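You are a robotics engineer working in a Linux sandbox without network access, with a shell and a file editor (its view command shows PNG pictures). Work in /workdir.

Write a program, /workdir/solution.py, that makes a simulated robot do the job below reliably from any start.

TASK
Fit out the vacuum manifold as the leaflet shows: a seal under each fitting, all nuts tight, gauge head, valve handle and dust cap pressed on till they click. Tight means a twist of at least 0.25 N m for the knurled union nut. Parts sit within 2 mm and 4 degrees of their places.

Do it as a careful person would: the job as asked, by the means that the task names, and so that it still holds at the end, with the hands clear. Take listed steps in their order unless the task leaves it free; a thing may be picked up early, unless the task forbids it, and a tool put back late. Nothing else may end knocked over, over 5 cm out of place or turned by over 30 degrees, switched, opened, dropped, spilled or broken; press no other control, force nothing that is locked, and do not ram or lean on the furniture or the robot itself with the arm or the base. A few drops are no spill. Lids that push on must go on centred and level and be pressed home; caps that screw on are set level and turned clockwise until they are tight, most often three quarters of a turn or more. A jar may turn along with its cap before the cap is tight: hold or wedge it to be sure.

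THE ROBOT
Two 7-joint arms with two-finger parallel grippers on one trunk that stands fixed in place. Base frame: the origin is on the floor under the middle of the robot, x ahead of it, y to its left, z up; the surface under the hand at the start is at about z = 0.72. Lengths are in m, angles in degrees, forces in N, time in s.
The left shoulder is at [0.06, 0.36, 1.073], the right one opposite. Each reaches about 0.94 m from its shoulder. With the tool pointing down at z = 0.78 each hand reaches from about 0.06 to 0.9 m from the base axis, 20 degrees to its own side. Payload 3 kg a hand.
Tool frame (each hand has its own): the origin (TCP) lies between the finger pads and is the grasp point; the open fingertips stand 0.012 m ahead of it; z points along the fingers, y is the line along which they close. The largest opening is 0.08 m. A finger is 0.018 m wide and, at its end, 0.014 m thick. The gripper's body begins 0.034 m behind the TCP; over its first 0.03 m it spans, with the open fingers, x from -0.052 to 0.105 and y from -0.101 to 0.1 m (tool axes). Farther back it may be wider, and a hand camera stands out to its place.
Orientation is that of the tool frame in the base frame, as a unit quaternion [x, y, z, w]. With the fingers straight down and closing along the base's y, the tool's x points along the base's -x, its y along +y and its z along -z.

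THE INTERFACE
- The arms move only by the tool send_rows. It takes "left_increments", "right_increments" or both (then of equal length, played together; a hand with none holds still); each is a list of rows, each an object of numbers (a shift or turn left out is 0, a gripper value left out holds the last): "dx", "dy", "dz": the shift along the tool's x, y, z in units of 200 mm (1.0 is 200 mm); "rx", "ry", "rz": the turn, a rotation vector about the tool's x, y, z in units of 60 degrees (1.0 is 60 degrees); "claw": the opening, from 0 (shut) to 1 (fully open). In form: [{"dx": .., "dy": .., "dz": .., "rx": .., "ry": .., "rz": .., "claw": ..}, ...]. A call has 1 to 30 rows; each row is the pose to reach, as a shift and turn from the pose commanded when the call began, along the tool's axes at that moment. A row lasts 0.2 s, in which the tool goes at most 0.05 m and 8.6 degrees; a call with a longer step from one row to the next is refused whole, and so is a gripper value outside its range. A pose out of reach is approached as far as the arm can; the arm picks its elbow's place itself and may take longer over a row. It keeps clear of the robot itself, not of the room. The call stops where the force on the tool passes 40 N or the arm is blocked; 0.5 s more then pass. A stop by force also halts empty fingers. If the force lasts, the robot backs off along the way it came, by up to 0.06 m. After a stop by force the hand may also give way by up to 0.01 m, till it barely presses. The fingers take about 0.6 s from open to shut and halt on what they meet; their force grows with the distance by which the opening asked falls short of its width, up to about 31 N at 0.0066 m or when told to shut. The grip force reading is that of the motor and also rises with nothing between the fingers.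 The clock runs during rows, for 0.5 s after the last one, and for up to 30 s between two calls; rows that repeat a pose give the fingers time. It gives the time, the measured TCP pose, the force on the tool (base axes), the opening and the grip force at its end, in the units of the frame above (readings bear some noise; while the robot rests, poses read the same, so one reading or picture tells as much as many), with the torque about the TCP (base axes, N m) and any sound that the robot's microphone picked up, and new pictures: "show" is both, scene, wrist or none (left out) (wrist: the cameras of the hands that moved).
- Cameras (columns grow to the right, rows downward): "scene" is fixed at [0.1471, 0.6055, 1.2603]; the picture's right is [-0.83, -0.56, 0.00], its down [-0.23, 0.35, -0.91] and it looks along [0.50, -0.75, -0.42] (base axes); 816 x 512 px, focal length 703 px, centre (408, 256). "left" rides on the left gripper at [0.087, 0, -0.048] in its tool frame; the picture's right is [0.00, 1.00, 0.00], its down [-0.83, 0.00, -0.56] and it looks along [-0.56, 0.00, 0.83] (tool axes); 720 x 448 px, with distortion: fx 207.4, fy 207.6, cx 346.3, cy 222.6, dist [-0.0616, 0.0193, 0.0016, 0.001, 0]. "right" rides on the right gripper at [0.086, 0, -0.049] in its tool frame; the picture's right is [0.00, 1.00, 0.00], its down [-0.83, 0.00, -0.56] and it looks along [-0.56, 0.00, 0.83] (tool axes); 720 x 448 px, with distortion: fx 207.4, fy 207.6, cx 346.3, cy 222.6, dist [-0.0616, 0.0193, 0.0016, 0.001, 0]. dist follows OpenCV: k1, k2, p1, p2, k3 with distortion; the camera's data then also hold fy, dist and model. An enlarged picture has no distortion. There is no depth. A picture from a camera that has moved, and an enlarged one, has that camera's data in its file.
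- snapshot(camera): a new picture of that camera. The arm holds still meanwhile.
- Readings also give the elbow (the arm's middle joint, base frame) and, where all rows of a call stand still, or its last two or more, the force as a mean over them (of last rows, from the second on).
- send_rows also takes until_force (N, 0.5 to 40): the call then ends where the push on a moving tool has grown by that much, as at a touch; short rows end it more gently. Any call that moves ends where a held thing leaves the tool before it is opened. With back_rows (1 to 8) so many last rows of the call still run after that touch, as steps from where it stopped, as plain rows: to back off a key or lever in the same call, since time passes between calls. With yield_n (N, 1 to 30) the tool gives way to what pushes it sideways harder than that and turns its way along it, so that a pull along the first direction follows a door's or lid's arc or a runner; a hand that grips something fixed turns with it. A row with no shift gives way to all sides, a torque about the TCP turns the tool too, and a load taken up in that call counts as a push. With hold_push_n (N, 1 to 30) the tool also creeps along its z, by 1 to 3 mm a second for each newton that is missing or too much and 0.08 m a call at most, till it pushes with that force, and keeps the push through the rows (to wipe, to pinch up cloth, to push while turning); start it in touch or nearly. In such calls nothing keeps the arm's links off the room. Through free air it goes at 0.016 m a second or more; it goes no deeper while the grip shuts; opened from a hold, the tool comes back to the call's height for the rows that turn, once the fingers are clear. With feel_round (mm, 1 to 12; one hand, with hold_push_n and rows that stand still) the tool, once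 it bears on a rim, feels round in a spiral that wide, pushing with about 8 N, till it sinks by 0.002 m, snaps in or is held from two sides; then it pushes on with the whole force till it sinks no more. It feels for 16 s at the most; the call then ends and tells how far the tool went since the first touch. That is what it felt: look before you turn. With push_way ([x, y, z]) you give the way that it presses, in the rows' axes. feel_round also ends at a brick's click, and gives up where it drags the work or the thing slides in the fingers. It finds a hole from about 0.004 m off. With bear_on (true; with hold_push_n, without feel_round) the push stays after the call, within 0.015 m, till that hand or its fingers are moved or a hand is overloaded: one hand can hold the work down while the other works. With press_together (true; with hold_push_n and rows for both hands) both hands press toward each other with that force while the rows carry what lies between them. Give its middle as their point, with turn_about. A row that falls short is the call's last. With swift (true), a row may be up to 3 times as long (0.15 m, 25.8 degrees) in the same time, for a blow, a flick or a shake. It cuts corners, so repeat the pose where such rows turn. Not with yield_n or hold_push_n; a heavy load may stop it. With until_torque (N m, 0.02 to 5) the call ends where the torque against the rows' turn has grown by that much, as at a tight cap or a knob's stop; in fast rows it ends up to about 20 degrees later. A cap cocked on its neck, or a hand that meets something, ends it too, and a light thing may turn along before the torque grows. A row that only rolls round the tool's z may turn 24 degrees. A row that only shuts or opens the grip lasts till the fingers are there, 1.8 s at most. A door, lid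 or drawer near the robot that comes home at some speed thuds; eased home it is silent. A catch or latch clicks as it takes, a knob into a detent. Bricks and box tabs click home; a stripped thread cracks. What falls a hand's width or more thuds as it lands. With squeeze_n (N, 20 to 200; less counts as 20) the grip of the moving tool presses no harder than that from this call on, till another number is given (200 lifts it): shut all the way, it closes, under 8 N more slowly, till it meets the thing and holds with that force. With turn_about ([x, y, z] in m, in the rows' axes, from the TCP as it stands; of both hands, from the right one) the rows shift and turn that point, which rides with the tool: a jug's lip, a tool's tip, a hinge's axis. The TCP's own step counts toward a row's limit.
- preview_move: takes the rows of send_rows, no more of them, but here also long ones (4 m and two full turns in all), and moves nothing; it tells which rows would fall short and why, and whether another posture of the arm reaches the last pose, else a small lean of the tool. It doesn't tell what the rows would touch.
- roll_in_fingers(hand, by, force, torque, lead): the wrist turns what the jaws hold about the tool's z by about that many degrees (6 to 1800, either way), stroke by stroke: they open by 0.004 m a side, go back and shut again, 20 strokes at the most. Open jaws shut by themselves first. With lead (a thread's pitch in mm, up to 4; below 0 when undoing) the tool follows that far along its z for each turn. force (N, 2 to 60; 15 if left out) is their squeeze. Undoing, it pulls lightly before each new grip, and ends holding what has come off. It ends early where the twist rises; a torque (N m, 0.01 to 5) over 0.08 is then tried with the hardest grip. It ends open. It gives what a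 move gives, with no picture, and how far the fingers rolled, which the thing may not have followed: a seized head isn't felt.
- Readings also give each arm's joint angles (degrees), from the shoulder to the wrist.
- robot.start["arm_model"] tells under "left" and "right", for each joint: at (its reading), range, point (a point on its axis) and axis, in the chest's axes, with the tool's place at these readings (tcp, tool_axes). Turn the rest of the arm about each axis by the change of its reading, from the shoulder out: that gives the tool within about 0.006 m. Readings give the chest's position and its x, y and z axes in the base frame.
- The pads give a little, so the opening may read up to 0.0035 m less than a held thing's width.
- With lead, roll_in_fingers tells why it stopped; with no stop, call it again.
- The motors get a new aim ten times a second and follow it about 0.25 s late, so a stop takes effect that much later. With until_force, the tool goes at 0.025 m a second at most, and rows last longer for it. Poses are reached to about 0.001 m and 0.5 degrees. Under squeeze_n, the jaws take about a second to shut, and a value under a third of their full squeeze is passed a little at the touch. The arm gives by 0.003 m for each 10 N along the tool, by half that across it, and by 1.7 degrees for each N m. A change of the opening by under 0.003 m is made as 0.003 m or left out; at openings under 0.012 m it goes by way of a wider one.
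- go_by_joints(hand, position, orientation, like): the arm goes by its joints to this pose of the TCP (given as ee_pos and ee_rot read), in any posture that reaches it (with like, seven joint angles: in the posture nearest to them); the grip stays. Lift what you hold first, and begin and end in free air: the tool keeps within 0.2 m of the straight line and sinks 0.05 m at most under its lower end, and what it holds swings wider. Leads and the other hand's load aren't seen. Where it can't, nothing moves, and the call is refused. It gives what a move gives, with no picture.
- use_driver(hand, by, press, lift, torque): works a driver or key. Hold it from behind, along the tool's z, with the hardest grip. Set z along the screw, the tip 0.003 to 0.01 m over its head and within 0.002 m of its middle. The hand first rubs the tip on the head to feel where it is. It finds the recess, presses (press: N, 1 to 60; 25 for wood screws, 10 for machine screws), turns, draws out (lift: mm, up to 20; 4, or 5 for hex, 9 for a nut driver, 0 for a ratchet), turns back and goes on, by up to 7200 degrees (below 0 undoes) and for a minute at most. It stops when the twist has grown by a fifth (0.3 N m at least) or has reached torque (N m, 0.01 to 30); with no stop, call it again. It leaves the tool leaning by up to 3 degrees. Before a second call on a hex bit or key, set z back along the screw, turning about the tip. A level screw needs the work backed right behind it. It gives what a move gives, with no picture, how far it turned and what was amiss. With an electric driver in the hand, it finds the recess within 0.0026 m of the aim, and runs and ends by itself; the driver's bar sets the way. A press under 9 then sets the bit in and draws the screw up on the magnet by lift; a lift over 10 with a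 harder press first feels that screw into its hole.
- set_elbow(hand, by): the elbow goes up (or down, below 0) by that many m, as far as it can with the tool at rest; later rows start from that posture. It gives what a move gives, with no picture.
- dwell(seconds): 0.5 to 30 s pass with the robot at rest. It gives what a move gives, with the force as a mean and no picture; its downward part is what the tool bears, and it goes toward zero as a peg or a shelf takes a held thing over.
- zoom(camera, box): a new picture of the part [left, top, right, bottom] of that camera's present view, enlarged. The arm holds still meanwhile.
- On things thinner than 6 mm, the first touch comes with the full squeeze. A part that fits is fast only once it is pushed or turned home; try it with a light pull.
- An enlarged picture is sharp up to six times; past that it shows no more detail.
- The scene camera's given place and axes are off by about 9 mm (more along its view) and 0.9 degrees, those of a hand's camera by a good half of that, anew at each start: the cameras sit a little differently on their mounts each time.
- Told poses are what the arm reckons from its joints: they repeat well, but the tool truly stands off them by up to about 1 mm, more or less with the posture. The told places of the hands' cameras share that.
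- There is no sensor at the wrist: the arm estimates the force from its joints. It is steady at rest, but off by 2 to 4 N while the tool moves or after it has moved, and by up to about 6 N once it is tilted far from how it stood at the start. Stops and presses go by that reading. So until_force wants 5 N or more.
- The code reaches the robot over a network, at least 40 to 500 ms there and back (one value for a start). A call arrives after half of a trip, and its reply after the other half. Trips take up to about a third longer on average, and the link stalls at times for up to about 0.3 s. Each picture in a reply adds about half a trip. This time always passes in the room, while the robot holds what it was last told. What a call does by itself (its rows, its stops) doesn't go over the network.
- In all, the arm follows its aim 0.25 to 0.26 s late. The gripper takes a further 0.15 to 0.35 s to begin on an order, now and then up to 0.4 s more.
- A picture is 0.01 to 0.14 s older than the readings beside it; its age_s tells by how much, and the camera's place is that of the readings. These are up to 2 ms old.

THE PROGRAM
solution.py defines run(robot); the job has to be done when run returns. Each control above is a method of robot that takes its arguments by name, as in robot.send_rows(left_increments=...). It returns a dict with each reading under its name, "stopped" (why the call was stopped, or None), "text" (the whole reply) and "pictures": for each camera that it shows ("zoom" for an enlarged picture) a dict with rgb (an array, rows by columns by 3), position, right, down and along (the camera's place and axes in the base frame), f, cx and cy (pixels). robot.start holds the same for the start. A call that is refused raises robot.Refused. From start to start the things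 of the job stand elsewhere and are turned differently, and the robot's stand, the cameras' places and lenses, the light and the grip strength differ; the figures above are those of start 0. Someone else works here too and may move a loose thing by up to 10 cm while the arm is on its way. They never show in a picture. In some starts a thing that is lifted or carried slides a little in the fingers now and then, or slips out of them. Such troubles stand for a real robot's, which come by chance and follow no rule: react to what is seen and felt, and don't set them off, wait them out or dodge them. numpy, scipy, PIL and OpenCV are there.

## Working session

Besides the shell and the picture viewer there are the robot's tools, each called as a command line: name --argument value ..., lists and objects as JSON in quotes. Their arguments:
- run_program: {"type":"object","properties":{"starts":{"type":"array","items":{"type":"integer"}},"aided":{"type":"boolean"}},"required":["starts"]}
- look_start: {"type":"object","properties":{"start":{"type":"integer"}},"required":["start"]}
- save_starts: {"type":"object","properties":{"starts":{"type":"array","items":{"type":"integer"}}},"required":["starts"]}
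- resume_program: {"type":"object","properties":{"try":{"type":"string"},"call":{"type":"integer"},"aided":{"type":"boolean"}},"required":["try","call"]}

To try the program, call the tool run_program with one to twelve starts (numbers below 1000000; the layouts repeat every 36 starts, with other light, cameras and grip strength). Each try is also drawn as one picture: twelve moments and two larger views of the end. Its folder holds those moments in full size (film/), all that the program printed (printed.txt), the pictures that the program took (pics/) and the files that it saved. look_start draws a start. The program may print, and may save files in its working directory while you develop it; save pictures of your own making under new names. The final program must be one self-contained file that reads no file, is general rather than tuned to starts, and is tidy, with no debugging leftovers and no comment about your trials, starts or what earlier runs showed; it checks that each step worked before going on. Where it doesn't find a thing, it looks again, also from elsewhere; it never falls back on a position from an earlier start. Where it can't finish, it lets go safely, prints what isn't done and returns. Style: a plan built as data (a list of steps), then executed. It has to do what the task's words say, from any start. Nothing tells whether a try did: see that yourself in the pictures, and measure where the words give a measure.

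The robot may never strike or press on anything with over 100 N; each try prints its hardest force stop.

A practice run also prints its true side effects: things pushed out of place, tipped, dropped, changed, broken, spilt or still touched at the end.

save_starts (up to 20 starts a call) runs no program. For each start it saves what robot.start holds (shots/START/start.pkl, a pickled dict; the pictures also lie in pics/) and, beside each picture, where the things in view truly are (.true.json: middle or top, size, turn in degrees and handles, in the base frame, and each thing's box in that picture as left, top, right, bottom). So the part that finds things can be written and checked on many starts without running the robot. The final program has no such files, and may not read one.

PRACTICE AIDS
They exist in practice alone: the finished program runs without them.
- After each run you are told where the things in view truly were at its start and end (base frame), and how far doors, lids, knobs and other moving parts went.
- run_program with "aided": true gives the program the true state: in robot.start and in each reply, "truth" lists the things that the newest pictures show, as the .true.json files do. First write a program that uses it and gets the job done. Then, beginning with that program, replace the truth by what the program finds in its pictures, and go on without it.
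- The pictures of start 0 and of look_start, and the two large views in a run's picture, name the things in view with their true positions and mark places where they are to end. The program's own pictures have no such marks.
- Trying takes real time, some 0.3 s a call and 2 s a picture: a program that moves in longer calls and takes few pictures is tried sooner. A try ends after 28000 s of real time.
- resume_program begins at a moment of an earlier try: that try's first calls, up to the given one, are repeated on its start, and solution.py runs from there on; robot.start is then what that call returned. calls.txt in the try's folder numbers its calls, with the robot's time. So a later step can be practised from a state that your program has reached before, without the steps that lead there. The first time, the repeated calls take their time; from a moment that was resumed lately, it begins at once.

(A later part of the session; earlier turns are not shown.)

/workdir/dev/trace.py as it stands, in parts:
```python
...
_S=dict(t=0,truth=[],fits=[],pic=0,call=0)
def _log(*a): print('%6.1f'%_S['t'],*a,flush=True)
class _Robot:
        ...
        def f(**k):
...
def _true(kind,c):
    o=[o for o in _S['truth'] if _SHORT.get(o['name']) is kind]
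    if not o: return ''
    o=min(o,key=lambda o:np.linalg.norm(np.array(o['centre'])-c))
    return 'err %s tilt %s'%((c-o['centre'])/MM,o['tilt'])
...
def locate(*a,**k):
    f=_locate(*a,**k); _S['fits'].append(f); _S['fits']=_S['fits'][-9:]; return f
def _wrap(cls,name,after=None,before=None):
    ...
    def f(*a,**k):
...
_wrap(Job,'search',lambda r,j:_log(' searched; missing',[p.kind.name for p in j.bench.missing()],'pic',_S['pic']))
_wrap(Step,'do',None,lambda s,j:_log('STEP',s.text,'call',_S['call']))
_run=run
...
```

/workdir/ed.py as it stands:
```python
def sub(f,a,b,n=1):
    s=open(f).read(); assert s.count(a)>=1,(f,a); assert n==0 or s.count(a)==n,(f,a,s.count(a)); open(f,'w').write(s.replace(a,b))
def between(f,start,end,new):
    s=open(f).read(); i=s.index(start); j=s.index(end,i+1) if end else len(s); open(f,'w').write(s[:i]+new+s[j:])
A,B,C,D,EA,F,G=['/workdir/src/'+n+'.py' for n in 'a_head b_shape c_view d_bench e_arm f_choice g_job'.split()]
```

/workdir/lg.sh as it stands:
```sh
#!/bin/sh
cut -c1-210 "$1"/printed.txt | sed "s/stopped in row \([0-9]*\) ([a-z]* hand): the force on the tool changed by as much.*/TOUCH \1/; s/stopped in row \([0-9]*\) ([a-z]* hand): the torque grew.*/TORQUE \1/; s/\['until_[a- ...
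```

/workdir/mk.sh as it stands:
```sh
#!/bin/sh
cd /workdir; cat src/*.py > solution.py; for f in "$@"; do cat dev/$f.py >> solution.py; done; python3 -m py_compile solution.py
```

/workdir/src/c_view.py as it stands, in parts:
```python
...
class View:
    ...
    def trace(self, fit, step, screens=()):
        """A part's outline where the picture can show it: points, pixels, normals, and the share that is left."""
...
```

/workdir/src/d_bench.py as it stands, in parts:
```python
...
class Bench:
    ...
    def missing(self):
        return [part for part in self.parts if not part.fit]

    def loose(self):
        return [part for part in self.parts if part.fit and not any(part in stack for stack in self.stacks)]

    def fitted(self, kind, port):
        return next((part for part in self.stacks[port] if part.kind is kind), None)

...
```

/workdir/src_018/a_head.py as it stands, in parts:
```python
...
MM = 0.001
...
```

```bash
cd /workdir && python3 - <<'E'
from ed import *
T='dev/trace.py'
sub(T,"def _log(*a): print('%6.1f'%_S['t'],*a,flush=True)","""_print=print; _F=open('trace.txt','w')
def _log(*a): _print('%6.1f'%_S['t'],*a,file=_F,flush=True)
def print(*a): _log(*a); _print('%.0f'%_S['t'],*[str(x).replace('Trying to ','').replace('the ','').replace(' on port','') for x in a])""")
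sub(T,"_wrap(Step,'do'","""import pickle as _pk
_wrap(Job,'survey',lambda r,j:_pk.dump(dict(P=j.bench.ports,fixed=j.bench.fixed,strange=j.bench.strange,parts=[(p.kind.name,p.fit.base,p.fit.axis,p.fit.score) for p in j.bench.loose()]),open('bench.pkl','wb')))
def _rc0(j,v): _S['before']=[(p,p.fit) for p in j.bench.loose()]; _S['fits']=[]
_wrap(Job,'recheck',lambda r,j,v:_log('  recheck #%d'%_S['pic'],['%.2f/%.1f'%(f.score,f.share) for f in _S['fits'] if f.score<0.4],[(p.kind.name,f.base/MM,_true(p.kind,f.centre)) for p,f in _S['before'] if not p.fit]),_rc0)
def _id0(j,v): _S['miss']=j.bench.missing()
_wrap(Job,'recognise',lambda r,j,v:len(_S['miss'])<15 and _log('  recognised',[(p.kind.name,p.fit.base/MM,p.fit.axis,'%.2f'%p.fit.score,_true(p.kind,p.fit.centre)) for p in _S['miss'] if p.fit]),_id0)
_wrap(Wrench,'strain',lambda r,w:_log('  strain %.2f'%r))
_wrap(Job,'tighten',lambda r,j,k,port:_log('  turned',j.bench.fitted(k,port) and j.bench.fitted(k,port).turned))
_wrap(Step,'do'""")
sub(T,"_S['fits']=_S['fits'][-9:]","_S['fits']=_S['fits'][-20:]")
sub('lg.sh','printed.txt','trace.txt')
E
./mk.sh trace
```

```text
(no output)
```

run_program --starts '[8,31,21,22,12,13,15,16,18,19,20,25]' --aided true

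```text
start 8: the program ran to its end; ended at 941 s after 242 calls; force stops 0; side effects: none; picture: runs/019_start8/film.png
truly, at the start (base frame, m): centring seal middle [0.828, 0.234, 0.726], turned 107.0 degrees; sensor tube middle [0.677, -0.18, 0.747], turned -7.0 degrees; centring seal middle [0.6, -0.292, 0.726], turned 76.0 degrees; brass vent valve middle [0.743, -0.528, 0.744], turned 55.0 degrees; centring seal middle [0.896, -0.11, 0.726], turned 169.0 degrees; copper hose barb middle [0.7, 0.184, 0.747], turned 1.0 degrees; centring seal middle [0.735, -0.218, 0.726], turned 98.0 degrees; blue blanking stub middle [0.511, -0.396, 0.737], turned 85.0 degrees; knurled union nut middle [0.728, -0.049, 0.731], turned -81.0 degrees; knurled union nut middle [0.766, -0.405, 0.731], turned -7.0 degrees; knurled union nut middle [0.689, -0.405, 0.731], turned 169.0 degrees; knurled union nut middle [0.839, -0.444, 0.731], turned -16.0 degrees; green gauge head middle [0.695, -0.29, 0.742], turned 103.0 degrees; black valve handle middle [0.645, 0.035, 0.727], turned -48.0 degrees; red dust cap middle [0.692, 0.241, 0.73], turned -45.0 degrees; black grooved roller middle [0.705, 0.302, 0.74], turned -90.0 degrees
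truly, at the end (base frame, m): centring seal middle [0.828, 0.234, 0.726], turned 107.0 degrees; sensor tube middle [0.624, -0.129, 0.747], turned -8.0 degrees; centring seal middle [0.825, -0.111, 0.798], turned 84.0 degrees; brass vent valve middle [0.743, -0.528, 0.744], turned 55.0 degrees; centring seal middle [0.896, -0.11, 0.726], turned 169.0 degrees; copper hose barb middle [0.7, 0.184, 0.747], turned 1.0 degrees; centring seal middle [0.825, -0.033, 0.798], turned 90.0 degrees; blue blanking stub middle [0.511, -0.396, 0.737], turned 85.0 degrees; knurled union nut middle [0.728, -0.049, 0.731], turned -81.0 degrees; knurled union nut middle [0.766, -0.405, 0.731], turned -7.0 degrees; knurled union nut middle [0.689, -0.405, 0.731], turned 169.0 degrees; knurled union nut middle [0.839, -0.444, 0.731], turned -16.0 degrees; green gauge head middle [0.695, -0.29, 0.742], turned 103.0 degrees; black valve handle middle [0.645, 0.035, 0.727], turned -48.0 degrees; red dust cap middle [0.692, 0.241, 0.73], turned -45.0 degrees
106 set seal GAUGE: seal is not where it was.
119 set seal GAUGE: seal is not where it was.
309 set seal PUMP: no hand gets at seal.
363 set seal PUMP: no hand gets at seal.
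417 set seal PUMP: no hand gets at seal.
472 set seal PUMP: no hand gets at seal.
526 set seal PUMP: no hand gets at seal.
580 set seal PUMP: no hand gets at seal.
634 set seal PUMP: no hand gets at seal.
688 set seal PUMP: no hand gets at seal.
742 set seal PUMP: no hand gets at seal.
796 set seal PUMP: no hand gets at seal.
851 set seal PUMP: no hand gets at seal.
906 set seal PUMP: no hand gets at seal.
941 Not done: set seal PUMP; set seal SPARE; set sensor tube GAUGE; set vent valve VENT; set hose barb PUMP; set blanking stub SPARE; set union nut GAUGE; tighten union nut GAUGE; set union nut VENT; tighten union nut VENT; set union nut PUMP; tighten union nut PUMP; set union nut SPARE; tighten union nut SPARE; set gauge head GAUGE; press home gauge head GAUGE; set valve handle VENT; press home valve handle VENT; set dust cap PUMP; press home dust cap PUMP.

start 31: the program ran to its end; ended at 1144 s after 722 calls; force stops 0; side effects: none; picture: runs/019_start31/film.png
truly, at the start (base frame, m): centring seal middle [0.684, 0.078, 0.726], turned 92.0 degrees; sensor tube middle [0.508, -0.203, 0.747], turned -53.0 degrees; centring seal middle [0.834, 0.123, 0.726], turned -70.0 degrees; brass vent valve middle [0.658, -0.354, 0.744], turned -49.0 degrees; centring seal middle [0.869, -0.115, 0.726], turned -107.0 degrees; copper hose barb middle [0.772, 0.135, 0.747], turned -2.0 degrees; centring seal middle [0.549, 0.14, 0.726], turned -112.0 degrees; blue blanking stub middle [0.584, -0.32, 0.737], turned 80.0 degrees; knurled union nut middle [0.652, 0.004, 0.731], turned 25.0 degrees; knurled union nut middle [0.623, -0.082, 0.731], turned 102.0 degrees; knurled union nut middle [0.639, -0.206, 0.731], turned 88.0 degrees; knurled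 union nut middle [0.663, -0.547, 0.731], turned -25.0 degrees; green gauge head middle [0.852, -0.249, 0.742], turned 85.0 degrees; black valve handle middle [0.811, 0.053, 0.727], turned 39.0 degrees; red dust cap middle [0.859, 0.207, 0.73], turned 1.0 degrees; black grooved roller middle [0.655, 0.302, 0.74], turned -90.0 degrees
truly, at the end (base frame, m): centring seal middle [0.775, -0.189, 0.798], turned -96.0 degrees; sensor tube middle [0.776, -0.033, 0.827], turned -90.0 degrees; centring seal middle [0.776, -0.111, 0.798], turned -145.0 degrees; brass vent valve middle [0.776, -0.111, 0.824], turned -137.0 degrees; copper hose barb middle [0.776, -0.188, 0.827], turned -90.0 degrees; centring seal middle [0.775, -0.033, 0.798], turned 20.0 degrees; blue blanking stub middle [0.775, -0.266, 0.817], turned 80.0 degrees; knurled union nut middle [0.775, -0.033, 0.799], turned 148.0 degrees; knurled union nut middle [0.775, -0.111, 0.799], turned -94.0 degrees; knurled union nut middle [0.775, -0.189, 0.799], turned -127.0 degrees; knurled union nut middle [0.775, -0.267, 0.799], turned 175.0 degrees; green gauge head middle [0.776, -0.033, 0.862], turned 95.0 degrees; black valve handle middle [0.776, -0.111, 0.844], turned 41.0 degrees; red dust cap middle [0.776, -0.188, 0.848], turned 10.0 degrees; black grooved roller middle [0.655, 0.47, 0.74], turned -90.0 degrees; black grooved roller middle [0.655, 0.414, 0.74], turned -90.0 degrees
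Traceback (most recent call last):
  File "solution.py", line 1667, in f
    try: after(r,*a,**k)
         ~~~~~^^^^^^^^^^
  File "solution.py", line 1671, in _send
    R=_S['r']; e=(arm.point-poses[-1].point)/MM
                            ~~~~~^^^^
IndexError: list index out of range
Traceback (most recent call last):
  File "solution.py", line 1667, in f
    try: after(r,*a,**k)
         ~~~~~^^^^^^^^^^
  File "solution.py", line 1671, in _send
    R=_S['r']; e=(arm.point-poses[-1].point)/MM
                            ~~~~~^^^^
IndexError: list index out of range
Traceback (most recent call last):
  File "solution.py", line 1667, in f
    try: after(r,*a,**k)
         ~~~~~^^^^^^^^^^
  File "solution.py", line 1671, in _send
    R=_S['r']; e=(arm.point-poses[-1].point)/MM
                            ~~~~~^^^^
IndexError: list index out of range
Traceback (most recent call last):
  File "solution.py", line 1667, in f
    try: after(r,*a,**k)
         ~~~~~^^^^^^^^^^
  File "solution.py", line 1671, in _send
    R=_S['r']; e=(arm.point-poses[-1].point)/MM
                            ~~~~~^^^^
IndexError: list index out of range
1144 The manifold is fitted out.

start 21: the program ran to its end; ended at 591 s after 324 calls; force stops 5, the hardest at 46 N; side effects: none; picture: runs/019_start21/film.png
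truly, at the start (base frame, m): centring seal middle [0.693, 0.102, 0.726], turned 70.0 degrees; sensor tube middle [0.526, -0.158, 0.747], turned -16.0 degrees; centring seal middle [0.581, 0.073, 0.726], turned 140.0 degrees; brass vent valve middle [0.483, -0.262, 0.744], turned -175.0 degrees; centring seal middle [0.757, 0.056, 0.726], turned -153.0 degrees; copper hose barb middle [0.779, 0.121, 0.747], turned -155.0 degrees; centring seal middle [0.895, 0.117, 0.726], turned -63.0 degrees; blue blanking stub middle [0.524, -0.338, 0.737], turned -174.0 degrees; knurled union nut middle [0.417, -0.117, 0.731], turned 19.0 degrees; knurled union nut middle [0.759, -0.426, 0.731], turned 56.0 degrees; knurled union nut middle [0.55, -0.276, 0.731], turned -1.0 degrees; knurled union nut middle [0.428, -0.426, 0.731], turned 75.0 degrees; green gauge head middle [0.597, -0.2, 0.742], turned -44.0 degrees; black valve handle middle [0.539, 0.229, 0.727], turned 146.0 degrees; red dust cap middle [0.552, -0.029, 0.73], turned -94.0 degrees; black grooved roller middle [0.555, 0.302, 0.74], turned -90.0 degrees
truly, at the end (base frame, m): centring seal middle [0.675, -0.033, 0.798], turned 109.0 degrees; sensor tube middle [0.511, 0.132, 0.732], turned 145.0 degrees; centring seal middle [0.676, -0.111, 0.798], turned 142.0 degrees; brass vent valve middle [0.483, -0.262, 0.744], turned -175.0 degrees; centring seal middle [0.675, -0.189, 0.798], turned -162.0 degrees; copper hose barb middle [0.779, 0.121, 0.747], turned -155.0 degrees; centring seal middle [0.675, -0.267, 0.798], turned -37.0 degrees; blue blanking stub middle [0.524, -0.338, 0.737], turned -174.0 degrees; knurled union nut middle [0.417, -0.117, 0.731], turned 19.0 degrees; knurled union nut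 middle [0.759, -0.426, 0.731], turned 56.0 degrees; knurled union nut middle [0.55, -0.276, 0.731], turned -1.0 degrees; knurled union nut middle [0.428, -0.426, 0.731], turned 75.0 degrees; green gauge head middle [0.597, -0.2, 0.742], turned -44.0 degrees; black valve handle middle [0.539, 0.229, 0.727], turned 146.0 degrees; red dust cap middle [0.552, -0.029, 0.73], turned -94.0 degrees; brass spacer middle [0.63, 0.475, 0.734], turned -90.0 degrees
382 set sensor tube GAUGE: no hand gets at sensor tube.
420 set sensor tube GAUGE: no hand gets at sensor tube.
438 set sensor tube GAUGE: no hand gets at sensor tube.
467 set sensor tube GAUGE: no hand gets at sensor tube.
476 set sensor tube GAUGE: no hand gets at sensor tube.
485 set sensor tube GAUGE: no hand gets at sensor tube.
494 set sensor tube GAUGE: no hand gets at sensor tube.
534 set sensor tube GAUGE: sensor tube is not where it was.
542 set sensor tube GAUGE: no hand gets at sensor tube.
578 set sensor tube GAUGE: left arm was stopped on its way.
584 set sensor tube GAUGE: left arm was stopped on its way.
589 set sensor tube GAUGE: left arm was stopped on its way.
590 take hands clear: left arm was stopped on its way.
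591 take hands clear: left arm was stopped on its way.
591 Not done: set sensor tube GAUGE; set vent valve VENT; set hose barb PUMP; set blanking stub SPARE; set union nut GAUGE; tighten union nut GAUGE; set union nut VENT; tighten union nut VENT; set union nut PUMP; tighten union nut PUMP; set union nut SPARE; tighten union nut SPARE; set gauge head GAUGE; press home gauge head GAUGE; set valve handle VENT; press home valve handle VENT; set dust cap PUMP; press home dust cap PUMP.

start 22: the program ran to its end; ended at 912 s after 633 calls; force stops 0; side effects: none; picture: runs/019_start22/film.png
truly, at the start (base frame, m): centring seal middle [0.802, 0.169, 0.726], turned 83.0 degrees; sensor tube middle [0.473, -0.248, 0.747], turned -63.0 degrees; centring seal middle [0.614, -0.291, 0.727], turned 47.0 degrees; brass vent valve middle [0.768, -0.424, 0.744], turned -76.0 degrees; centring seal middle [0.465, -0.049, 0.726], turned 121.0 degrees; copper hose barb middle [0.683, 0.133, 0.747], turned -34.0 degrees; centring seal middle [0.443, -0.336, 0.726], turned 155.0 degrees; blue blanking stub middle [0.539, -0.209, 0.737], turned 58.0 degrees; knurled union nut middle [0.536, 0.059, 0.731], turned -36.0 degrees; knurled union nut middle [0.544, -0.279, 0.731], turned 126.0 degrees; knurled union nut middle [0.451, -0.131, 0.731], turned -23.0 degrees; knurled union nut middle [0.55, -0.404, 0.731], turned 165.0 degrees; green gauge head middle [0.696, -0.391, 0.742], turned 180.0 degrees; black valve handle middle [0.552, -0.119, 0.727], turned -117.0 degrees; red dust cap middle [0.715, 0.069, 0.73], turned 6.0 degrees; manifold leaflet middle [0.902, -0.158, 0.853], turned -85.0 degrees
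truly, at the end (base frame, m): centring seal middle [0.675, -0.032, 0.798], turned 25.0 degrees; sensor tube middle [0.675, -0.032, 0.827], turned -147.0 degrees; centring seal middle [0.675, -0.188, 0.798], turned -73.0 degrees; brass vent valve middle [0.675, -0.112, 0.824], turned -85.0 degrees; centring seal middle [0.675, -0.111, 0.798], turned 117.0 degrees; copper hose barb middle [0.675, -0.188, 0.827], turned 60.0 degrees; centring seal middle [0.676, -0.266, 0.798], turned 142.0 degrees; blue blanking stub middle [0.676, -0.266, 0.817], turned 58.0 degrees; knurled union nut middle [0.675, -0.033, 0.799], turned 119.0 degrees; knurled union nut middle [0.675, -0.189, 0.799], turned -120.0 degrees; knurled union nut middle [0.675, -0.111, 0.799], turned 138.0 degrees; knurled union nut middle [0.675, -0.267, 0.799], turned 3.0 degrees; green gauge head middle [0.675, -0.032, 0.862], turned -160.0 degrees; black valve handle middle [0.675, -0.112, 0.844], turned -76.0 degrees; red dust cap middle [0.675, -0.188, 0.848], turned -14.0 degrees; black grooved roller middle [0.555, 0.47, 0.74], turned -90.0 degrees
Traceback (most recent call last):
  File "solution.py", line 1667, in f
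    try: after(r,*a,**k)
         ~~~~~^^^^^^^^^^
  File "solution.py", line 1671, in _send
    R=_S['r']; e=(arm.point-poses[-1].point)/MM
                            ~~~~~^^^^
IndexError: list index out of range
Traceback (most recent call last):
  File "solution.py", line 1667, in f
    try: after(r,*a,**k)
         ~~~~~^^^^^^^^^^
  File "solution.py", line 1671, in _send
    R=_S['r']; e=(arm.point-poses[-1].point)/MM
                            ~~~~~^^^^
IndexError: list index out of range
Traceback (most recent call last):
  File "solution.py", line 1667, in f
    try: after(r,*a,**k)
         ~~~~~^^^^^^^^^^
  File "solution.py", line 1671, in _send
    R=_S['r']; e=(arm.point-poses[-1].point)/MM
                            ~~~~~^^^^
IndexError: list index out of range
Traceback (most recent call last):
  File "solution.py", line 1667, in f
    try: after(r,*a,**k)
         ~~~~~^^^^^^^^^^
  File "solution.py", line 1671, in _send
    R=_S['r']; e=(arm.point-poses[-1].point)/MM
                            ~~~~~^^^^
IndexError: list index out of range
912 The manifold is fitted out.

start 12: the program ran to its end; ended at 999 s after 656 calls; force stops 1, the hardest at 40 N; side effects: none; picture: runs/019_start12/film.png
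truly, at the start (base frame, m): centring seal middle [0.648, 0.026, 0.726], turned -114.0 degrees; sensor tube middle [0.738, -0.088, 0.747], turned 170.0 degrees; centring seal middle [0.646, 0.095, 0.726], turned -73.0 degrees; brass vent valve middle [0.464, -0.321, 0.744], turned -111.0 degrees; centring seal middle [0.723, 0.089, 0.726], turned -159.0 degrees; copper hose barb middle [0.412, 0.127, 0.747], turned 96.0 degrees; centring seal middle [0.553, 0.128, 0.726], turned 77.0 degrees; blue blanking stub middle [0.468, -0.415, 0.737], turned 84.0 degrees; knurled union nut middle [0.578, -0.143, 0.731], turned -35.0 degrees; knurled union nut middle [0.429, -0.089, 0.731], turned 164.0 degrees; knurled union nut middle [0.556, -0.362, 0.731], turned -134.0 degrees; knurled union nut middle [0.641, -0.48, 0.731], turned 16.0 degrees; green gauge head middle [0.45, -0.223, 0.742], turned 27.0 degrees; black valve handle middle [0.47, 0.055, 0.727], turned -11.0 degrees; red dust cap middle [0.523, 0.055, 0.73], turned -67.0 degrees; black grooved roller middle [0.555, 0.302, 0.74], turned -90.0 degrees
truly, at the end (base frame, m): centring seal middle [0.676, -0.267, 0.798], turned -43.0 degrees; sensor tube middle [0.676, -0.033, 0.827], turned -95.0 degrees; centring seal middle [0.675, -0.111, 0.798], turned -61.0 degrees; brass vent valve middle [0.675, -0.112, 0.824], turned -93.0 degrees; centring seal middle [0.675, -0.189, 0.798], turned 39.0 degrees; copper hose barb middle [0.676, -0.189, 0.827], turned -64.0 degrees; centring seal middle [0.675, -0.033, 0.798], turned -39.0 degrees; blue blanking stub middle [0.676, -0.267, 0.817], turned 84.0 degrees; knurled union nut middle [0.675, -0.111, 0.799], turned 134.0 degrees; knurled union nut middle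 [0.675, -0.033, 0.799], turned -72.0 degrees; knurled union nut middle [0.675, -0.189, 0.799], turned 14.0 degrees; knurled union nut middle [0.675, -0.267, 0.799], turned -146.0 degrees; green gauge head middle [0.676, -0.033, 0.862], turned -63.0 degrees; black valve handle middle [0.675, -0.112, 0.844], turned -52.0 degrees; red dust cap middle [0.676, -0.189, 0.848], turned -78.0 degrees; black grooved roller middle [0.555, 0.47, 0.74], turned -90.0 degrees
Traceback (most recent call last):
  File "solution.py", line 1667, in f
    try: after(r,*a,**k)
         ~~~~~^^^^^^^^^^
  File "solution.py", line 1671, in _send
    R=_S['r']; e=(arm.point-poses[-1].point)/MM
                            ~~~~~^^^^
IndexError: list index out of range
Traceback (most recent call last):
  File "solution.py", line 1667, in f
    try: after(r,*a,**k)
         ~~~~~^^^^^^^^^^
  File "solution.py", line 1671, in _send
    R=_S['r']; e=(arm.point-poses[-1].point)/MM
                            ~~~~~^^^^
IndexError: list index out of range
Traceback (most recent call last):
  File "solution.py", line 1667, in f
    try: after(r,*a,**k)
         ~~~~~^^^^^^^^^^
  File "solution.py", line 1671, in _send
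    R=_S['r']; e=(arm.point-poses[-1].point)/MM
                            ~~~~~^^^^
IndexError: list index out of range
Traceback (most recent call last):
  File "solution.py", line 1667, in f
    try: after(r,*a,**k)
         ~~~~~^^^^^^^^^^
  File "solution.py", line 1671, in _send
    R=_S['r']; e=(arm.point-poses[-1].point)/MM
                            ~~~~~^^^^
IndexError: list index out of range
999 The manifold is fitted out.

start 13: the program ran to its end; ended at 1133 s after 614 calls; force stops 0; side effects: none; picture: runs/019_start13/film.png
truly, at the start (base frame, m): centring seal middle [0.637, -0.19, 0.726], turned -129.0 degrees; sensor tube middle [0.392, 0.055, 0.747], turned -112.0 degrees; centring seal middle [0.664, 0.062, 0.726], turned -157.0 degrees; brass vent valve middle [0.561, -0.446, 0.744], turned 112.0 degrees; centring seal middle [0.726, 0.086, 0.726], turned 94.0 degrees; copper hose barb middle [0.512, 0.016, 0.747], turned -11.0 degrees; centring seal middle [0.562, 0.134, 0.726], turned 160.0 degrees; blue blanking stub middle [0.673, -0.369, 0.737], turned 40.0 degrees; knurled union nut middle [0.5, -0.057, 0.731], turned 176.0 degrees; knurled union nut middle [0.604, -0.261, 0.731], turned 26.0 degrees; knurled union nut middle [0.652, -0.586, 0.731], turned -146.0 degrees; knurled union nut middle [0.829, -0.41, 0.731], turned -99.0 degrees; green gauge head middle [0.629, -0.489, 0.742], turned -93.0 degrees; black valve handle middle [0.584, -0.032, 0.727], turned 51.0 degrees; red dust cap middle [0.454, 0.17, 0.73], turned -64.0 degrees; black grooved roller middle [0.605, 0.302, 0.74], turned -90.0 degrees
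truly, at the end (base frame, m): centring seal middle [0.725, -0.267, 0.798], turned -129.0 degrees; sensor tube middle [0.725, -0.033, 0.827], turned 66.0 degrees; centring seal middle [0.725, -0.189, 0.798], turned 76.0 degrees; brass vent valve middle [0.726, -0.111, 0.824], turned 96.0 degrees; centring seal middle [0.726, -0.111, 0.798], turned 42.0 degrees; copper hose barb middle [0.725, -0.189, 0.827], turned -157.0 degrees; centring seal middle [0.725, -0.033, 0.798], turned 74.0 degrees; blue blanking stub middle [0.725, -0.267, 0.817], turned 31.0 degrees; knurled union nut middle [0.725, -0.033, 0.799], turned -52.0 degrees; knurled union nut middle [0.725, -0.111, 0.799], turned -147.0 degrees; knurled union nut middle [0.725, -0.267, 0.799], turned 73.0 degrees; knurled union nut middle [0.725, -0.189, 0.799], turned 61.0 degrees; green gauge head middle [0.725, -0.033, 0.862], turned -93.0 degrees; black valve handle middle [0.726, -0.111, 0.844], turned 90.0 degrees; red dust cap middle [0.725, -0.189, 0.849], turned -83.0 degrees; black grooved roller middle [0.605, 0.47, 0.74], turned -90.0 degrees
209 set seal PUMP: seal is not where it was.
Traceback (most recent call last):
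  File "solution.py", line 1667, in f
    try: after(r,*a,**k)
         ~~~~~^^^^^^^^^^
  File "solution.py", line 1671, in _send
    R=_S['r']; e=(arm.point-poses[-1].point)/MM
                            ~~~~~^^^^
IndexError: list index out of range
Traceback (most recent call last):
  File "solution.py", line 1667, in f
    try: after(r,*a,**k)
         ~~~~~^^^^^^^^^^
  File "solution.py", line 1671, in _send
    R=_S['r']; e=(arm.point-poses[-1].point)/MM
                            ~~~~~^^^^
IndexError: list index out of range
Traceback (most recent call last):
  File "solution.py", line 1667, in f
    try: after(r,*a,**k)
         ~~~~~^^^^^^^^^^
  File "solution.py", line 1671, in _send
    R=_S['r']; e=(arm.point-poses[-1].point)/MM
                            ~~~~~^^^^
IndexError: list index out of range
Traceback (most recent call last):
  File "solution.py", line 1667, in f
    try: after(r,*a,**k)
         ~~~~~^^^^^^^^^^
  File "solution.py", line 1671, in _send
    R=_S['r']; e=(arm.point-poses[-1].point)/MM
                            ~~~~~^^^^
IndexError: list index out of range
1133 The manifold is fitted out.

start 15: the program ran to its end; ended at 955 s after 626 calls; force stops 1, the hardest at 40 N; side effects: none; picture: runs/019_start15/film.png
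truly, at the start (base frame, m): centring seal middle [0.76, 0.115, 0.726], turned -76.0 degrees; sensor tube middle [0.788, -0.096, 0.747], turned 175.0 degrees; centring seal middle [0.588, -0.009, 0.726], turned -169.0 degrees; brass vent valve middle [0.574, -0.355, 0.744], turned 73.0 degrees; centring seal middle [0.664, 0.211, 0.726], turned 133.0 degrees; copper hose barb middle [0.445, 0.104, 0.747], turned -7.0 degrees; centring seal middle [0.555, 0.119, 0.726], turned 126.0 degrees; blue blanking stub middle [0.562, -0.434, 0.737], turned 92.0 degrees; knurled union nut middle [0.581, -0.212, 0.731], turned -78.0 degrees; knurled union nut middle [0.605, -0.534, 0.731], turned -174.0 degrees; knurled union nut middle [0.641, -0.359, 0.731], turned 40.0 degrees; knurled union nut middle [0.451, -0.286, 0.731], turned 116.0 degrees; green gauge head middle [0.655, -0.108, 0.742], turned 126.0 degrees; black valve handle middle [0.627, 0.048, 0.727], turned 113.0 degrees; red dust cap middle [0.524, -0.084, 0.73], turned 162.0 degrees; black grooved roller middle [0.605, 0.302, 0.74], turned -90.0 degrees
truly, at the end (base frame, m): centring seal middle [0.725, -0.189, 0.798], turned -25.0 degrees; sensor tube middle [0.725, -0.032, 0.827], turned -50.0 degrees; centring seal middle [0.726, -0.267, 0.798], turned -169.0 degrees; brass vent valve middle [0.726, -0.111, 0.824], turned 58.0 degrees; centring seal middle [0.725, -0.033, 0.798], turned -4.0 degrees; copper hose barb middle [0.725, -0.189, 0.827], turned 89.0 degrees; centring seal middle [0.725, -0.111, 0.798], turned 108.0 degrees; blue blanking stub middle [0.726, -0.267, 0.817], turned 94.0 degrees; knurled union nut middle [0.725, -0.033, 0.799], turned 36.0 degrees; knurled union nut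 middle [0.725, -0.267, 0.799], turned 25.0 degrees; knurled union nut middle [0.725, -0.189, 0.799], turned 138.0 degrees; knurled union nut middle [0.725, -0.111, 0.799], turned -62.0 degrees; green gauge head middle [0.725, -0.032, 0.862], turned 145.0 degrees; black valve handle middle [0.726, -0.111, 0.844], turned 153.0 degrees; red dust cap middle [0.725, -0.189, 0.848], turned 161.0 degrees; black grooved roller middle [0.605, 0.47, 0.74], turned -90.0 degrees
111 set seal GAUGE: seal is not where it was.
Traceback (most recent call last):
  File "solution.py", line 1667, in f
    try: after(r,*a,**k)
         ~~~~~^^^^^^^^^^
  File "solution.py", line 1671, in _send
    R=_S['r']; e=(arm.point-poses[-1].point)/MM
                            ~~~~~^^^^
IndexError: list index out of range
Traceback (most recent call last):
  File "solution.py", line 1667, in f
    try: after(r,*a,**k)
         ~~~~~^^^^^^^^^^
  File "solution.py", line 1671, in _send
    R=_S['r']; e=(arm.point-poses[-1].point)/MM
                            ~~~~~^^^^
IndexError: list index out of range
Traceback (most recent call last):
  File "solution.py", line 1667, in f
    try: after(r,*a,**k)
         ~~~~~^^^^^^^^^^
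  File "solution.py", line 1671, in _send
    R=_S['r']; e=(arm.point-poses[-1].point)/MM
                            ~~~~~^^^^
IndexError: list index out of range
Traceback (most recent call last):
  File "solution.py", line 1667, in f
    try: after(r,*a,**k)
         ~~~~~^^^^^^^^^^
  File "solution.py", line 1671, in _send
    R=_S['r']; e=(arm.point-poses[-1].point)/MM
                            ~~~~~^^^^
IndexError: list index out of range
954 The manifold is fitted out.

start 16: the program ran to its end; ended at 1025 s after 636 calls; force stops 0; side effects: none; picture: runs/019_start16/film.png
truly, at the start (base frame, m): centring seal middle [0.643, 0.18, 0.726], turned -61.0 degrees; sensor tube middle [0.537, -0.094, 0.747], turned 92.0 degrees; centring seal middle [0.601, -0.156, 0.726], turned 12.0 degrees; brass vent valve middle [0.743, -0.124, 0.744], turned 105.0 degrees; centring seal middle [0.339, 0.086, 0.726], turned 128.0 degrees; copper hose barb middle [0.657, 0.123, 0.747], turned 74.0 degrees; centring seal middle [0.649, -0.368, 0.726], turned -131.0 degrees; blue blanking stub middle [0.614, -0.554, 0.737], turned 93.0 degrees; knurled union nut middle [0.382, -0.3, 0.731], turned 87.0 degrees; knurled union nut middle [0.858, -0.391, 0.731], turned -111.0 degrees; knurled union nut middle [0.549, -0.282, 0.731], turned 102.0 degrees; knurled union nut middle [0.531, -0.373, 0.731], turned -89.0 degrees; green gauge head middle [0.75, -0.383, 0.742], turned -5.0 degrees; black valve handle middle [0.544, 0.024, 0.727], turned 119.0 degrees; red dust cap middle [0.563, 0.246, 0.73], turned 51.0 degrees; black grooved roller middle [0.555, 0.302, 0.74], turned -90.0 degrees
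truly, at the end (base frame, m): centring seal middle [0.675, -0.033, 0.798], turned 38.0 degrees; sensor tube middle [0.676, -0.033, 0.827], turned 96.0 degrees; centring seal middle [0.675, -0.189, 0.798], turned 98.0 degrees; brass vent valve middle [0.676, -0.111, 0.824], turned 96.0 degrees; centring seal middle [0.676, -0.111, 0.798], turned 138.0 degrees; copper hose barb middle [0.676, -0.189, 0.827], turned -130.0 degrees; centring seal middle [0.675, -0.266, 0.798], turned -160.0 degrees; blue blanking stub middle [0.675, -0.266, 0.817], turned 93.0 degrees; knurled union nut middle [0.675, -0.111, 0.799], turned -99.0 degrees; knurled union nut middle [0.675, -0.267, 0.799], turned 82.0 degrees; knurled union nut middle [0.675, -0.033, 0.799], turned -145.0 degrees; knurled union nut middle [0.675, -0.189, 0.799], turned 49.0 degrees; green gauge head middle [0.676, -0.033, 0.862], turned -6.0 degrees; black valve handle middle [0.676, -0.111, 0.844], turned 80.0 degrees; red dust cap middle [0.676, -0.189, 0.848], turned -59.0 degrees; black grooved roller middle [0.555, 0.47, 0.74], turned -90.0 degrees
Traceback (most recent call last):
  File "solution.py", line 1667, in f
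    try: after(r,*a,**k)
         ~~~~~^^^^^^^^^^
  File "solution.py", line 1671, in _send
    R=_S['r']; e=(arm.point-poses[-1].point)/MM
                            ~~~~~^^^^
IndexError: list index out of range
Traceback (most recent call last):
  File "solution.py", line 1667, in f
    try: after(r,*a,**k)
         ~~~~~^^^^^^^^^^
  File "solution.py", line 1671, in _send
    R=_S['r']; e=(arm.point-poses[-1].point)/MM
                            ~~~~~^^^^
IndexError: list index out of range
Traceback (most recent call last):
  File "solution.py", line 1667, in f
    try: after(r,*a,**k)
         ~~~~~^^^^^^^^^^
  File "solution.py", line 1671, in _send
    R=_S['r']; e=(arm.point-poses[-1].point)/MM
                            ~~~~~^^^^
IndexError: list index out of range
Traceback (most recent call last):
  File "solution.py", line 1667, in f
    try: after(r,*a,**k)
         ~~~~~^^^^^^^^^^
  File "solution.py", line 1671, in _send
    R=_S['r']; e=(arm.point-poses[-1].point)/MM
                            ~~~~~^^^^
IndexError: list index out of range
1025 The manifold is fitted out.

start 18: the program ran to its end; ended at 997 s after 601 calls; force stops 0; side effects: none; picture: runs/019_start18/film.png
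truly, at the start (base frame, m): centring seal middle [0.756, 0.016, 0.726], turned -170.0 degrees; sensor tube middle [0.585, 0.135, 0.747], turned -154.0 degrees; centring seal middle [0.597, -0.139, 0.726], turned 173.0 degrees; brass vent valve middle [0.552, -0.024, 0.744], turned 75.0 degrees; centring seal middle [0.391, 0.176, 0.726], turned 138.0 degrees; copper hose barb middle [0.536, 0.065, 0.747], turned 110.0 degrees; centring seal middle [0.749, -0.087, 0.726], turned -114.0 degrees; blue blanking stub middle [0.464, -0.28, 0.737], turned 53.0 degrees; knurled union nut middle [0.543, -0.398, 0.731], turned 138.0 degrees; knurled union nut middle [0.457, -0.168, 0.731], turned -96.0 degrees; knurled union nut middle [0.45, -0.434, 0.731], turned -109.0 degrees; knurled union nut middle [0.658, -0.458, 0.731], turned 79.0 degrees; green gauge head middle [0.568, -0.234, 0.742], turned -2.0 degrees; black valve handle middle [0.697, 0.108, 0.727], turned 28.0 degrees; red dust cap middle [0.621, 0.183, 0.73], turned -13.0 degrees; black grooved roller middle [0.555, 0.302, 0.74], turned -90.0 degrees
truly, at the end (base frame, m): centring seal middle [0.675, -0.111, 0.798], turned -171.0 degrees; sensor tube middle [0.675, -0.034, 0.827], turned 78.0 degrees; centring seal middle [0.675, -0.266, 0.798], turned 176.0 degrees; brass vent valve middle [0.676, -0.111, 0.824], turned 75.0 degrees; centring seal middle [0.675, -0.033, 0.798], turned 29.0 degrees; copper hose barb middle [0.675, -0.188, 0.827], turned 132.0 degrees; blue blanking stub middle [0.675, -0.266, 0.817], turned 54.0 degrees; knurled union nut middle [0.675, -0.111, 0.799], turned -36.0 degrees; knurled union nut middle [0.675, -0.033, 0.799], turned 66.0 degrees; knurled union nut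 middle [0.675, -0.189, 0.799], turned 21.0 degrees; knurled union nut middle [0.675, -0.267, 0.799], turned -91.0 degrees; green gauge head middle [0.675, -0.033, 0.862], turned 29.0 degrees; black valve handle middle [0.676, -0.111, 0.844], turned 29.0 degrees; red dust cap middle [0.675, -0.188, 0.848], turned -74.0 degrees; black grooved roller middle [0.555, 0.47, 0.74], turned -90.0 degrees; black grooved roller middle [0.555, 0.414, 0.74], turned -90.0 degrees
Traceback (most recent call last):
  File "solution.py", line 1667, in f
    try: after(r,*a,**k)
         ~~~~~^^^^^^^^^^
  File "solution.py", line 1671, in _send
    R=_S['r']; e=(arm.point-poses[-1].point)/MM
                            ~~~~~^^^^
IndexError: list index out of range
Traceback (most recent call last):
  File "solution.py", line 1667, in f
    try: after(r,*a,**k)
         ~~~~~^^^^^^^^^^
  File "solution.py", line 1671, in _send
    R=_S['r']; e=(arm.point-poses[-1].point)/MM
                            ~~~~~^^^^
IndexError: list index out of range
Traceback (most recent call last):
  File "solution.py", line 1667, in f
    try: after(r,*a,**k)
         ~~~~~^^^^^^^^^^
  File "solution.py", line 1671, in _send
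    R=_S['r']; e=(arm.point-poses[-1].point)/MM
                            ~~~~~^^^^
IndexError: list index out of range
Traceback (most recent call last):
  File "solution.py", line 1667, in f
    try: after(r,*a,**k)
         ~~~~~^^^^^^^^^^
  File "solution.py", line 1671, in _send
    R=_S['r']; e=(arm.point-poses[-1].point)/MM
                            ~~~~~^^^^
IndexError: list index out of range
997 The manifold is fitted out.

start 19: the program ran to its end; ended at 1605 s after 567 calls; force stops 0; side effects: none; picture: runs/019_start19/film.png
truly, at the start (base frame, m): centring seal middle [0.573, 0.058, 0.726], turned -27.0 degrees; sensor tube middle [0.75, 0.049, 0.747], turned -158.0 degrees; centring seal middle [0.571, -0.186, 0.726], turned -57.0 degrees; brass vent valve middle [0.631, -0.607, 0.744], turned 9.0 degrees; centring seal middle [0.534, -0.092, 0.726], turned 149.0 degrees; copper hose barb middle [0.632, 0.014, 0.747], turned -12.0 degrees; centring seal middle [0.505, -0.294, 0.726], turned -157.0 degrees; blue blanking stub middle [0.511, -0.426, 0.737], turned 127.0 degrees; knurled union nut middle [0.737, -0.473, 0.731], turned -75.0 degrees; knurled union nut middle [0.594, -0.286, 0.731], turned -47.0 degrees; knurled union nut middle [0.468, -0.137, 0.731], turned -107.0 degrees; knurled union nut middle [0.588, -0.485, 0.731], turned -154.0 degrees; green gauge head middle [0.57, -0.594, 0.742], turned 107.0 degrees; black valve handle middle [0.581, 0.126, 0.727], turned 94.0 degrees; red dust cap middle [0.8, -0.145, 0.73], turned 76.0 degrees; black grooved roller middle [0.605, 0.252, 0.74], turned -90.0 degrees
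truly, at the end (base frame, m): centring seal middle [0.725, -0.083, 0.798], turned -27.0 degrees; sensor tube middle [0.726, -0.083, 0.827], turned -178.0 degrees; centring seal middle [0.725, -0.239, 0.798], turned -57.0 degrees; brass vent valve middle [0.563, -0.668, 0.731], turned 52.0 degrees; centring seal middle [0.725, -0.161, 0.798], turned 147.0 degrees; copper hose barb middle [0.632, 0.014, 0.747], turned -12.0 degrees; centring seal middle [0.725, -0.317, 0.798], turned -158.0 degrees; blue blanking stub middle [0.511, -0.426, 0.737], turned 127.0 degrees; knurled union nut middle [0.737, -0.473, 0.731], turned -75.0 degrees; knurled union nut middle [0.594, -0.286, 0.731], turned -47.0 degrees; knurled union nut middle [0.468, -0.137, 0.731], turned -107.0 degrees; knurled union nut middle [0.588, -0.485, 0.731], turned -154.0 degrees; green gauge head middle [0.563, -0.592, 0.742], turned 97.0 degrees; black valve handle middle [0.581, 0.126, 0.727], turned 94.0 degrees; red dust cap middle [0.524, -0.008, 0.73], turned 86.0 degrees; black grooved roller middle [0.605, 0.42, 0.74], turned -90.0 degrees
294 set vent valve VENT: vent valve slipped out of right hand.
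305 set vent valve VENT: vent valve is not where it was.
408 set vent valve VENT: vent valve is not where it was.
499 set vent valve VENT: no hand gets at vent valve.
624 set vent valve VENT: no vent valve is to be seen.
759 set vent valve VENT: no vent valve is to be seen.
894 set vent valve VENT: no vent valve is to be seen.
1030 set vent valve VENT: no vent valve is to be seen.
1165 set vent valve VENT: no vent valve is to be seen.
1301 set vent valve VENT: no vent valve is to be seen.
1437 set vent valve VENT: no vent valve is to be seen.
1570 set vent valve VENT: no vent valve is to be seen.
1605 Not done: set vent valve VENT; set hose barb PUMP; set blanking stub SPARE; set union nut GAUGE; tighten union nut GAUGE; set union nut VENT; tighten union nut VENT; set union nut PUMP; tighten union nut PUMP; set union nut SPARE; tighten union nut SPARE; set gauge head GAUGE; press home gauge head GAUGE; set valve handle VENT; press home valve handle VENT; set dust cap PUMP; press home dust cap PUMP.

start 20: the program ran to its end; ended at 1286 s after 776 calls; force stops 0; side effects: none; picture: runs/019_start20/film.png
truly, at the start (base frame, m): centring seal middle [0.549, -0.085, 0.726], turned -109.0 degrees; sensor tube middle [0.463, -0.197, 0.747], turned 72.0 degrees; centring seal middle [0.441, 0.08, 0.726], turned 68.0 degrees; brass vent valve middle [0.578, -0.212, 0.744], turned -34.0 degrees; centring seal middle [0.618, 0.049, 0.726], turned -61.0 degrees; copper hose barb middle [0.703, 0.175, 0.747], turned -122.0 degrees; centring seal middle [0.482, -0.057, 0.726], turned 124.0 degrees; blue blanking stub middle [0.405, -0.236, 0.737], turned -5.0 degrees; knurled union nut middle [0.643, -0.197, 0.731], turned 9.0 degrees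; knurled union nut middle [0.67, -0.435, 0.731], turned 73.0 degrees; knurled union nut middle [0.483, -0.474, 0.731], turned -32.0 degrees; knurled union nut middle [0.842, -0.423, 0.731], turned 112.0 degrees; green gauge head middle [0.615, -0.129, 0.742], turned -68.0 degrees; black valve handle middle [0.789, -0.163, 0.727], turned -56.0 degrees; red dust cap middle [0.753, 0.151, 0.73], turned 88.0 degrees
truly, at the end (base frame, m): centring seal middle [0.725, -0.267, 0.798], turned -109.0 degrees; sensor tube middle [0.726, -0.032, 0.827], turned -68.0 degrees; centring seal middle [0.725, -0.033, 0.798], turned 7.0 degrees; brass vent valve middle [0.725, -0.112, 0.824], turned -44.0 degrees; centring seal middle [0.725, -0.111, 0.798], turned -68.0 degrees; copper hose barb middle [0.726, -0.188, 0.827], turned 174.0 degrees; centring seal middle [0.725, -0.188, 0.798], turned -118.0 degrees; blue blanking stub middle [0.725, -0.266, 0.817], turned -55.0 degrees; knurled union nut middle [0.725, -0.033, 0.799], turned 138.0 degrees; knurled union nut middle [0.725, -0.189, 0.799], turned -167.0 degrees; knurled union nut middle [0.725, -0.267, 0.799], turned 175.0 degrees; knurled union nut middle [0.725, -0.111, 0.799], turned -77.0 degrees; green gauge head middle [0.726, -0.033, 0.862], turned -68.0 degrees; black valve handle middle [0.725, -0.112, 0.844], turned -5.0 degrees; red dust cap middle [0.725, -0.188, 0.849], turned 79.0 degrees; black grooved roller middle [0.605, 0.47, 0.74], turned -90.0 degrees
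239 set seal VENT: seal does not go on.
Traceback (most recent call last):
  File "solution.py", line 1667, in f
    try: after(r,*a,**k)
         ~~~~~^^^^^^^^^^
  File "solution.py", line 1671, in _send
    R=_S['r']; e=(arm.point-poses[-1].point)/MM
                            ~~~~~^^^^
IndexError: list index out of range
Traceback (most recent call last):
  File "solution.py", line 1667, in f
    try: after(r,*a,**k)
         ~~~~~^^^^^^^^^^
  File "solution.py", line 1671, in _send
    R=_S['r']; e=(arm.point-poses[-1].point)/MM
                            ~~~~~^^^^
IndexError: list index out of range
Traceback (most recent call last):
  File "solution.py", line 1667, in f
    try: after(r,*a,**k)
         ~~~~~^^^^^^^^^^
  File "solution.py", line 1671, in _send
    R=_S['r']; e=(arm.point-poses[-1].point)/MM
                            ~~~~~^^^^
IndexError: list index out of range
Traceback (most recent call last):
  File "solution.py", line 1667, in f
    try: after(r,*a,**k)
         ~~~~~^^^^^^^^^^
  File "solution.py", line 1671, in _send
    R=_S['r']; e=(arm.point-poses[-1].point)/MM
                            ~~~~~^^^^
IndexError: list index out of range
1286 The manifold is fitted out.

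start 25: the program ran to its end; ended at 1164 s after 655 calls; force stops 0; side effects: none; picture: runs/019_start25/film.png
truly, at the start (base frame, m): centring seal middle [0.551, -0.155, 0.726], turned -44.0 degrees; sensor tube middle [0.539, -0.05, 0.747], turned -135.0 degrees; centring seal middle [0.689, 0.102, 0.726], turned 107.0 degrees; brass vent valve middle [0.562, -0.257, 0.744], turned -78.0 degrees; centring seal middle [0.808, 0.169, 0.726], turned -75.0 degrees; copper hose barb middle [0.697, 0.191, 0.747], turned 81.0 degrees; centring seal middle [0.809, 0.232, 0.726], turned 30.0 degrees; blue blanking stub middle [0.516, -0.416, 0.737], turned 2.0 degrees; knurled union nut middle [0.399, -0.223, 0.731], turned 51.0 degrees; knurled union nut middle [0.484, 0.055, 0.731], turned 169.0 degrees; knurled union nut middle [0.517, -0.511, 0.731], turned 163.0 degrees; knurled union nut middle [0.691, -0.418, 0.731], turned 48.0 degrees; green gauge head middle [0.579, -0.323, 0.742], turned -21.0 degrees; black valve handle middle [0.628, 0.149, 0.727], turned 128.0 degrees; red dust cap middle [0.584, 0.04, 0.73], turned -58.0 degrees; black grooved roller middle [0.555, 0.302, 0.74], turned -90.0 degrees
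truly, at the end (base frame, m): centring seal middle [0.675, -0.267, 0.798], turned -115.0 degrees; sensor tube middle [0.675, -0.033, 0.827], turned -100.0 degrees; centring seal middle [0.675, -0.189, 0.798], turned -85.0 degrees; brass vent valve middle [0.676, -0.111, 0.824], turned -59.0 degrees; centring seal middle [0.675, -0.111, 0.798], turned -73.0 degrees; copper hose barb middle [0.676, -0.189, 0.827], turned -2.0 degrees; centring seal middle [0.675, -0.033, 0.798], turned -93.0 degrees; blue blanking stub middle [0.675, -0.266, 0.817], turned 2.0 degrees; knurled union nut middle [0.675, -0.111, 0.799], turned -122.0 degrees; knurled union nut middle [0.675, -0.033, 0.799], turned -70.0 degrees; knurled union nut middle [0.675, -0.267, 0.799], turned 2.0 degrees; knurled union nut middle [0.675, -0.189, 0.799], turned 134.0 degrees; green gauge head middle [0.675, -0.033, 0.862], turned -21.0 degrees; black valve handle middle [0.676, -0.111, 0.844], turned 89.0 degrees; red dust cap middle [0.676, -0.189, 0.848], turned -56.0 degrees; black grooved roller middle [0.555, 0.47, 0.74], turned -90.0 degrees
244 set seal SPARE: seal slipped out of right hand.
269 set seal SPARE: seal is not to be made out in fingers.
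Traceback (most recent call last):
  File "solution.py", line 1667, in f
    try: after(r,*a,**k)
         ~~~~~^^^^^^^^^^
  File "solution.py", line 1671, in _send
    R=_S['r']; e=(arm.point-poses[-1].point)/MM
                            ~~~~~^^^^
IndexError: list index out of range
Traceback (most recent call last):
  File "solution.py", line 1667, in f
    try: after(r,*a,**k)
         ~~~~~^^^^^^^^^^
  File "solution.py", line 1671, in _send
    R=_S['r']; e=(arm.point-poses[-1].point)/MM
                            ~~~~~^^^^
IndexError: list index out of range
Traceback (most recent call last):
  File "solution.py", line 1667, in f
    try: after(r,*a,**k)
         ~~~~~^^^^^^^^^^
  File "solution.py", line 1671, in _send
    R=_S['r']; e=(arm.point-poses[-1].point)/MM
                            ~~~~~^^^^
IndexError: list index out of range
Traceback (most recent call last):
  File "solution.py", line 1667, in f
    try: after(r,*a,**k)
         ~~~~~^^^^^^^^^^
  File "solution.py", line 1671, in _send
    R=_S['r']; e=(arm.point-poses[-1].point)/MM
                            ~~~~~^^^^
IndexError: list index out of range
1164 The manifold is fitted out.
```

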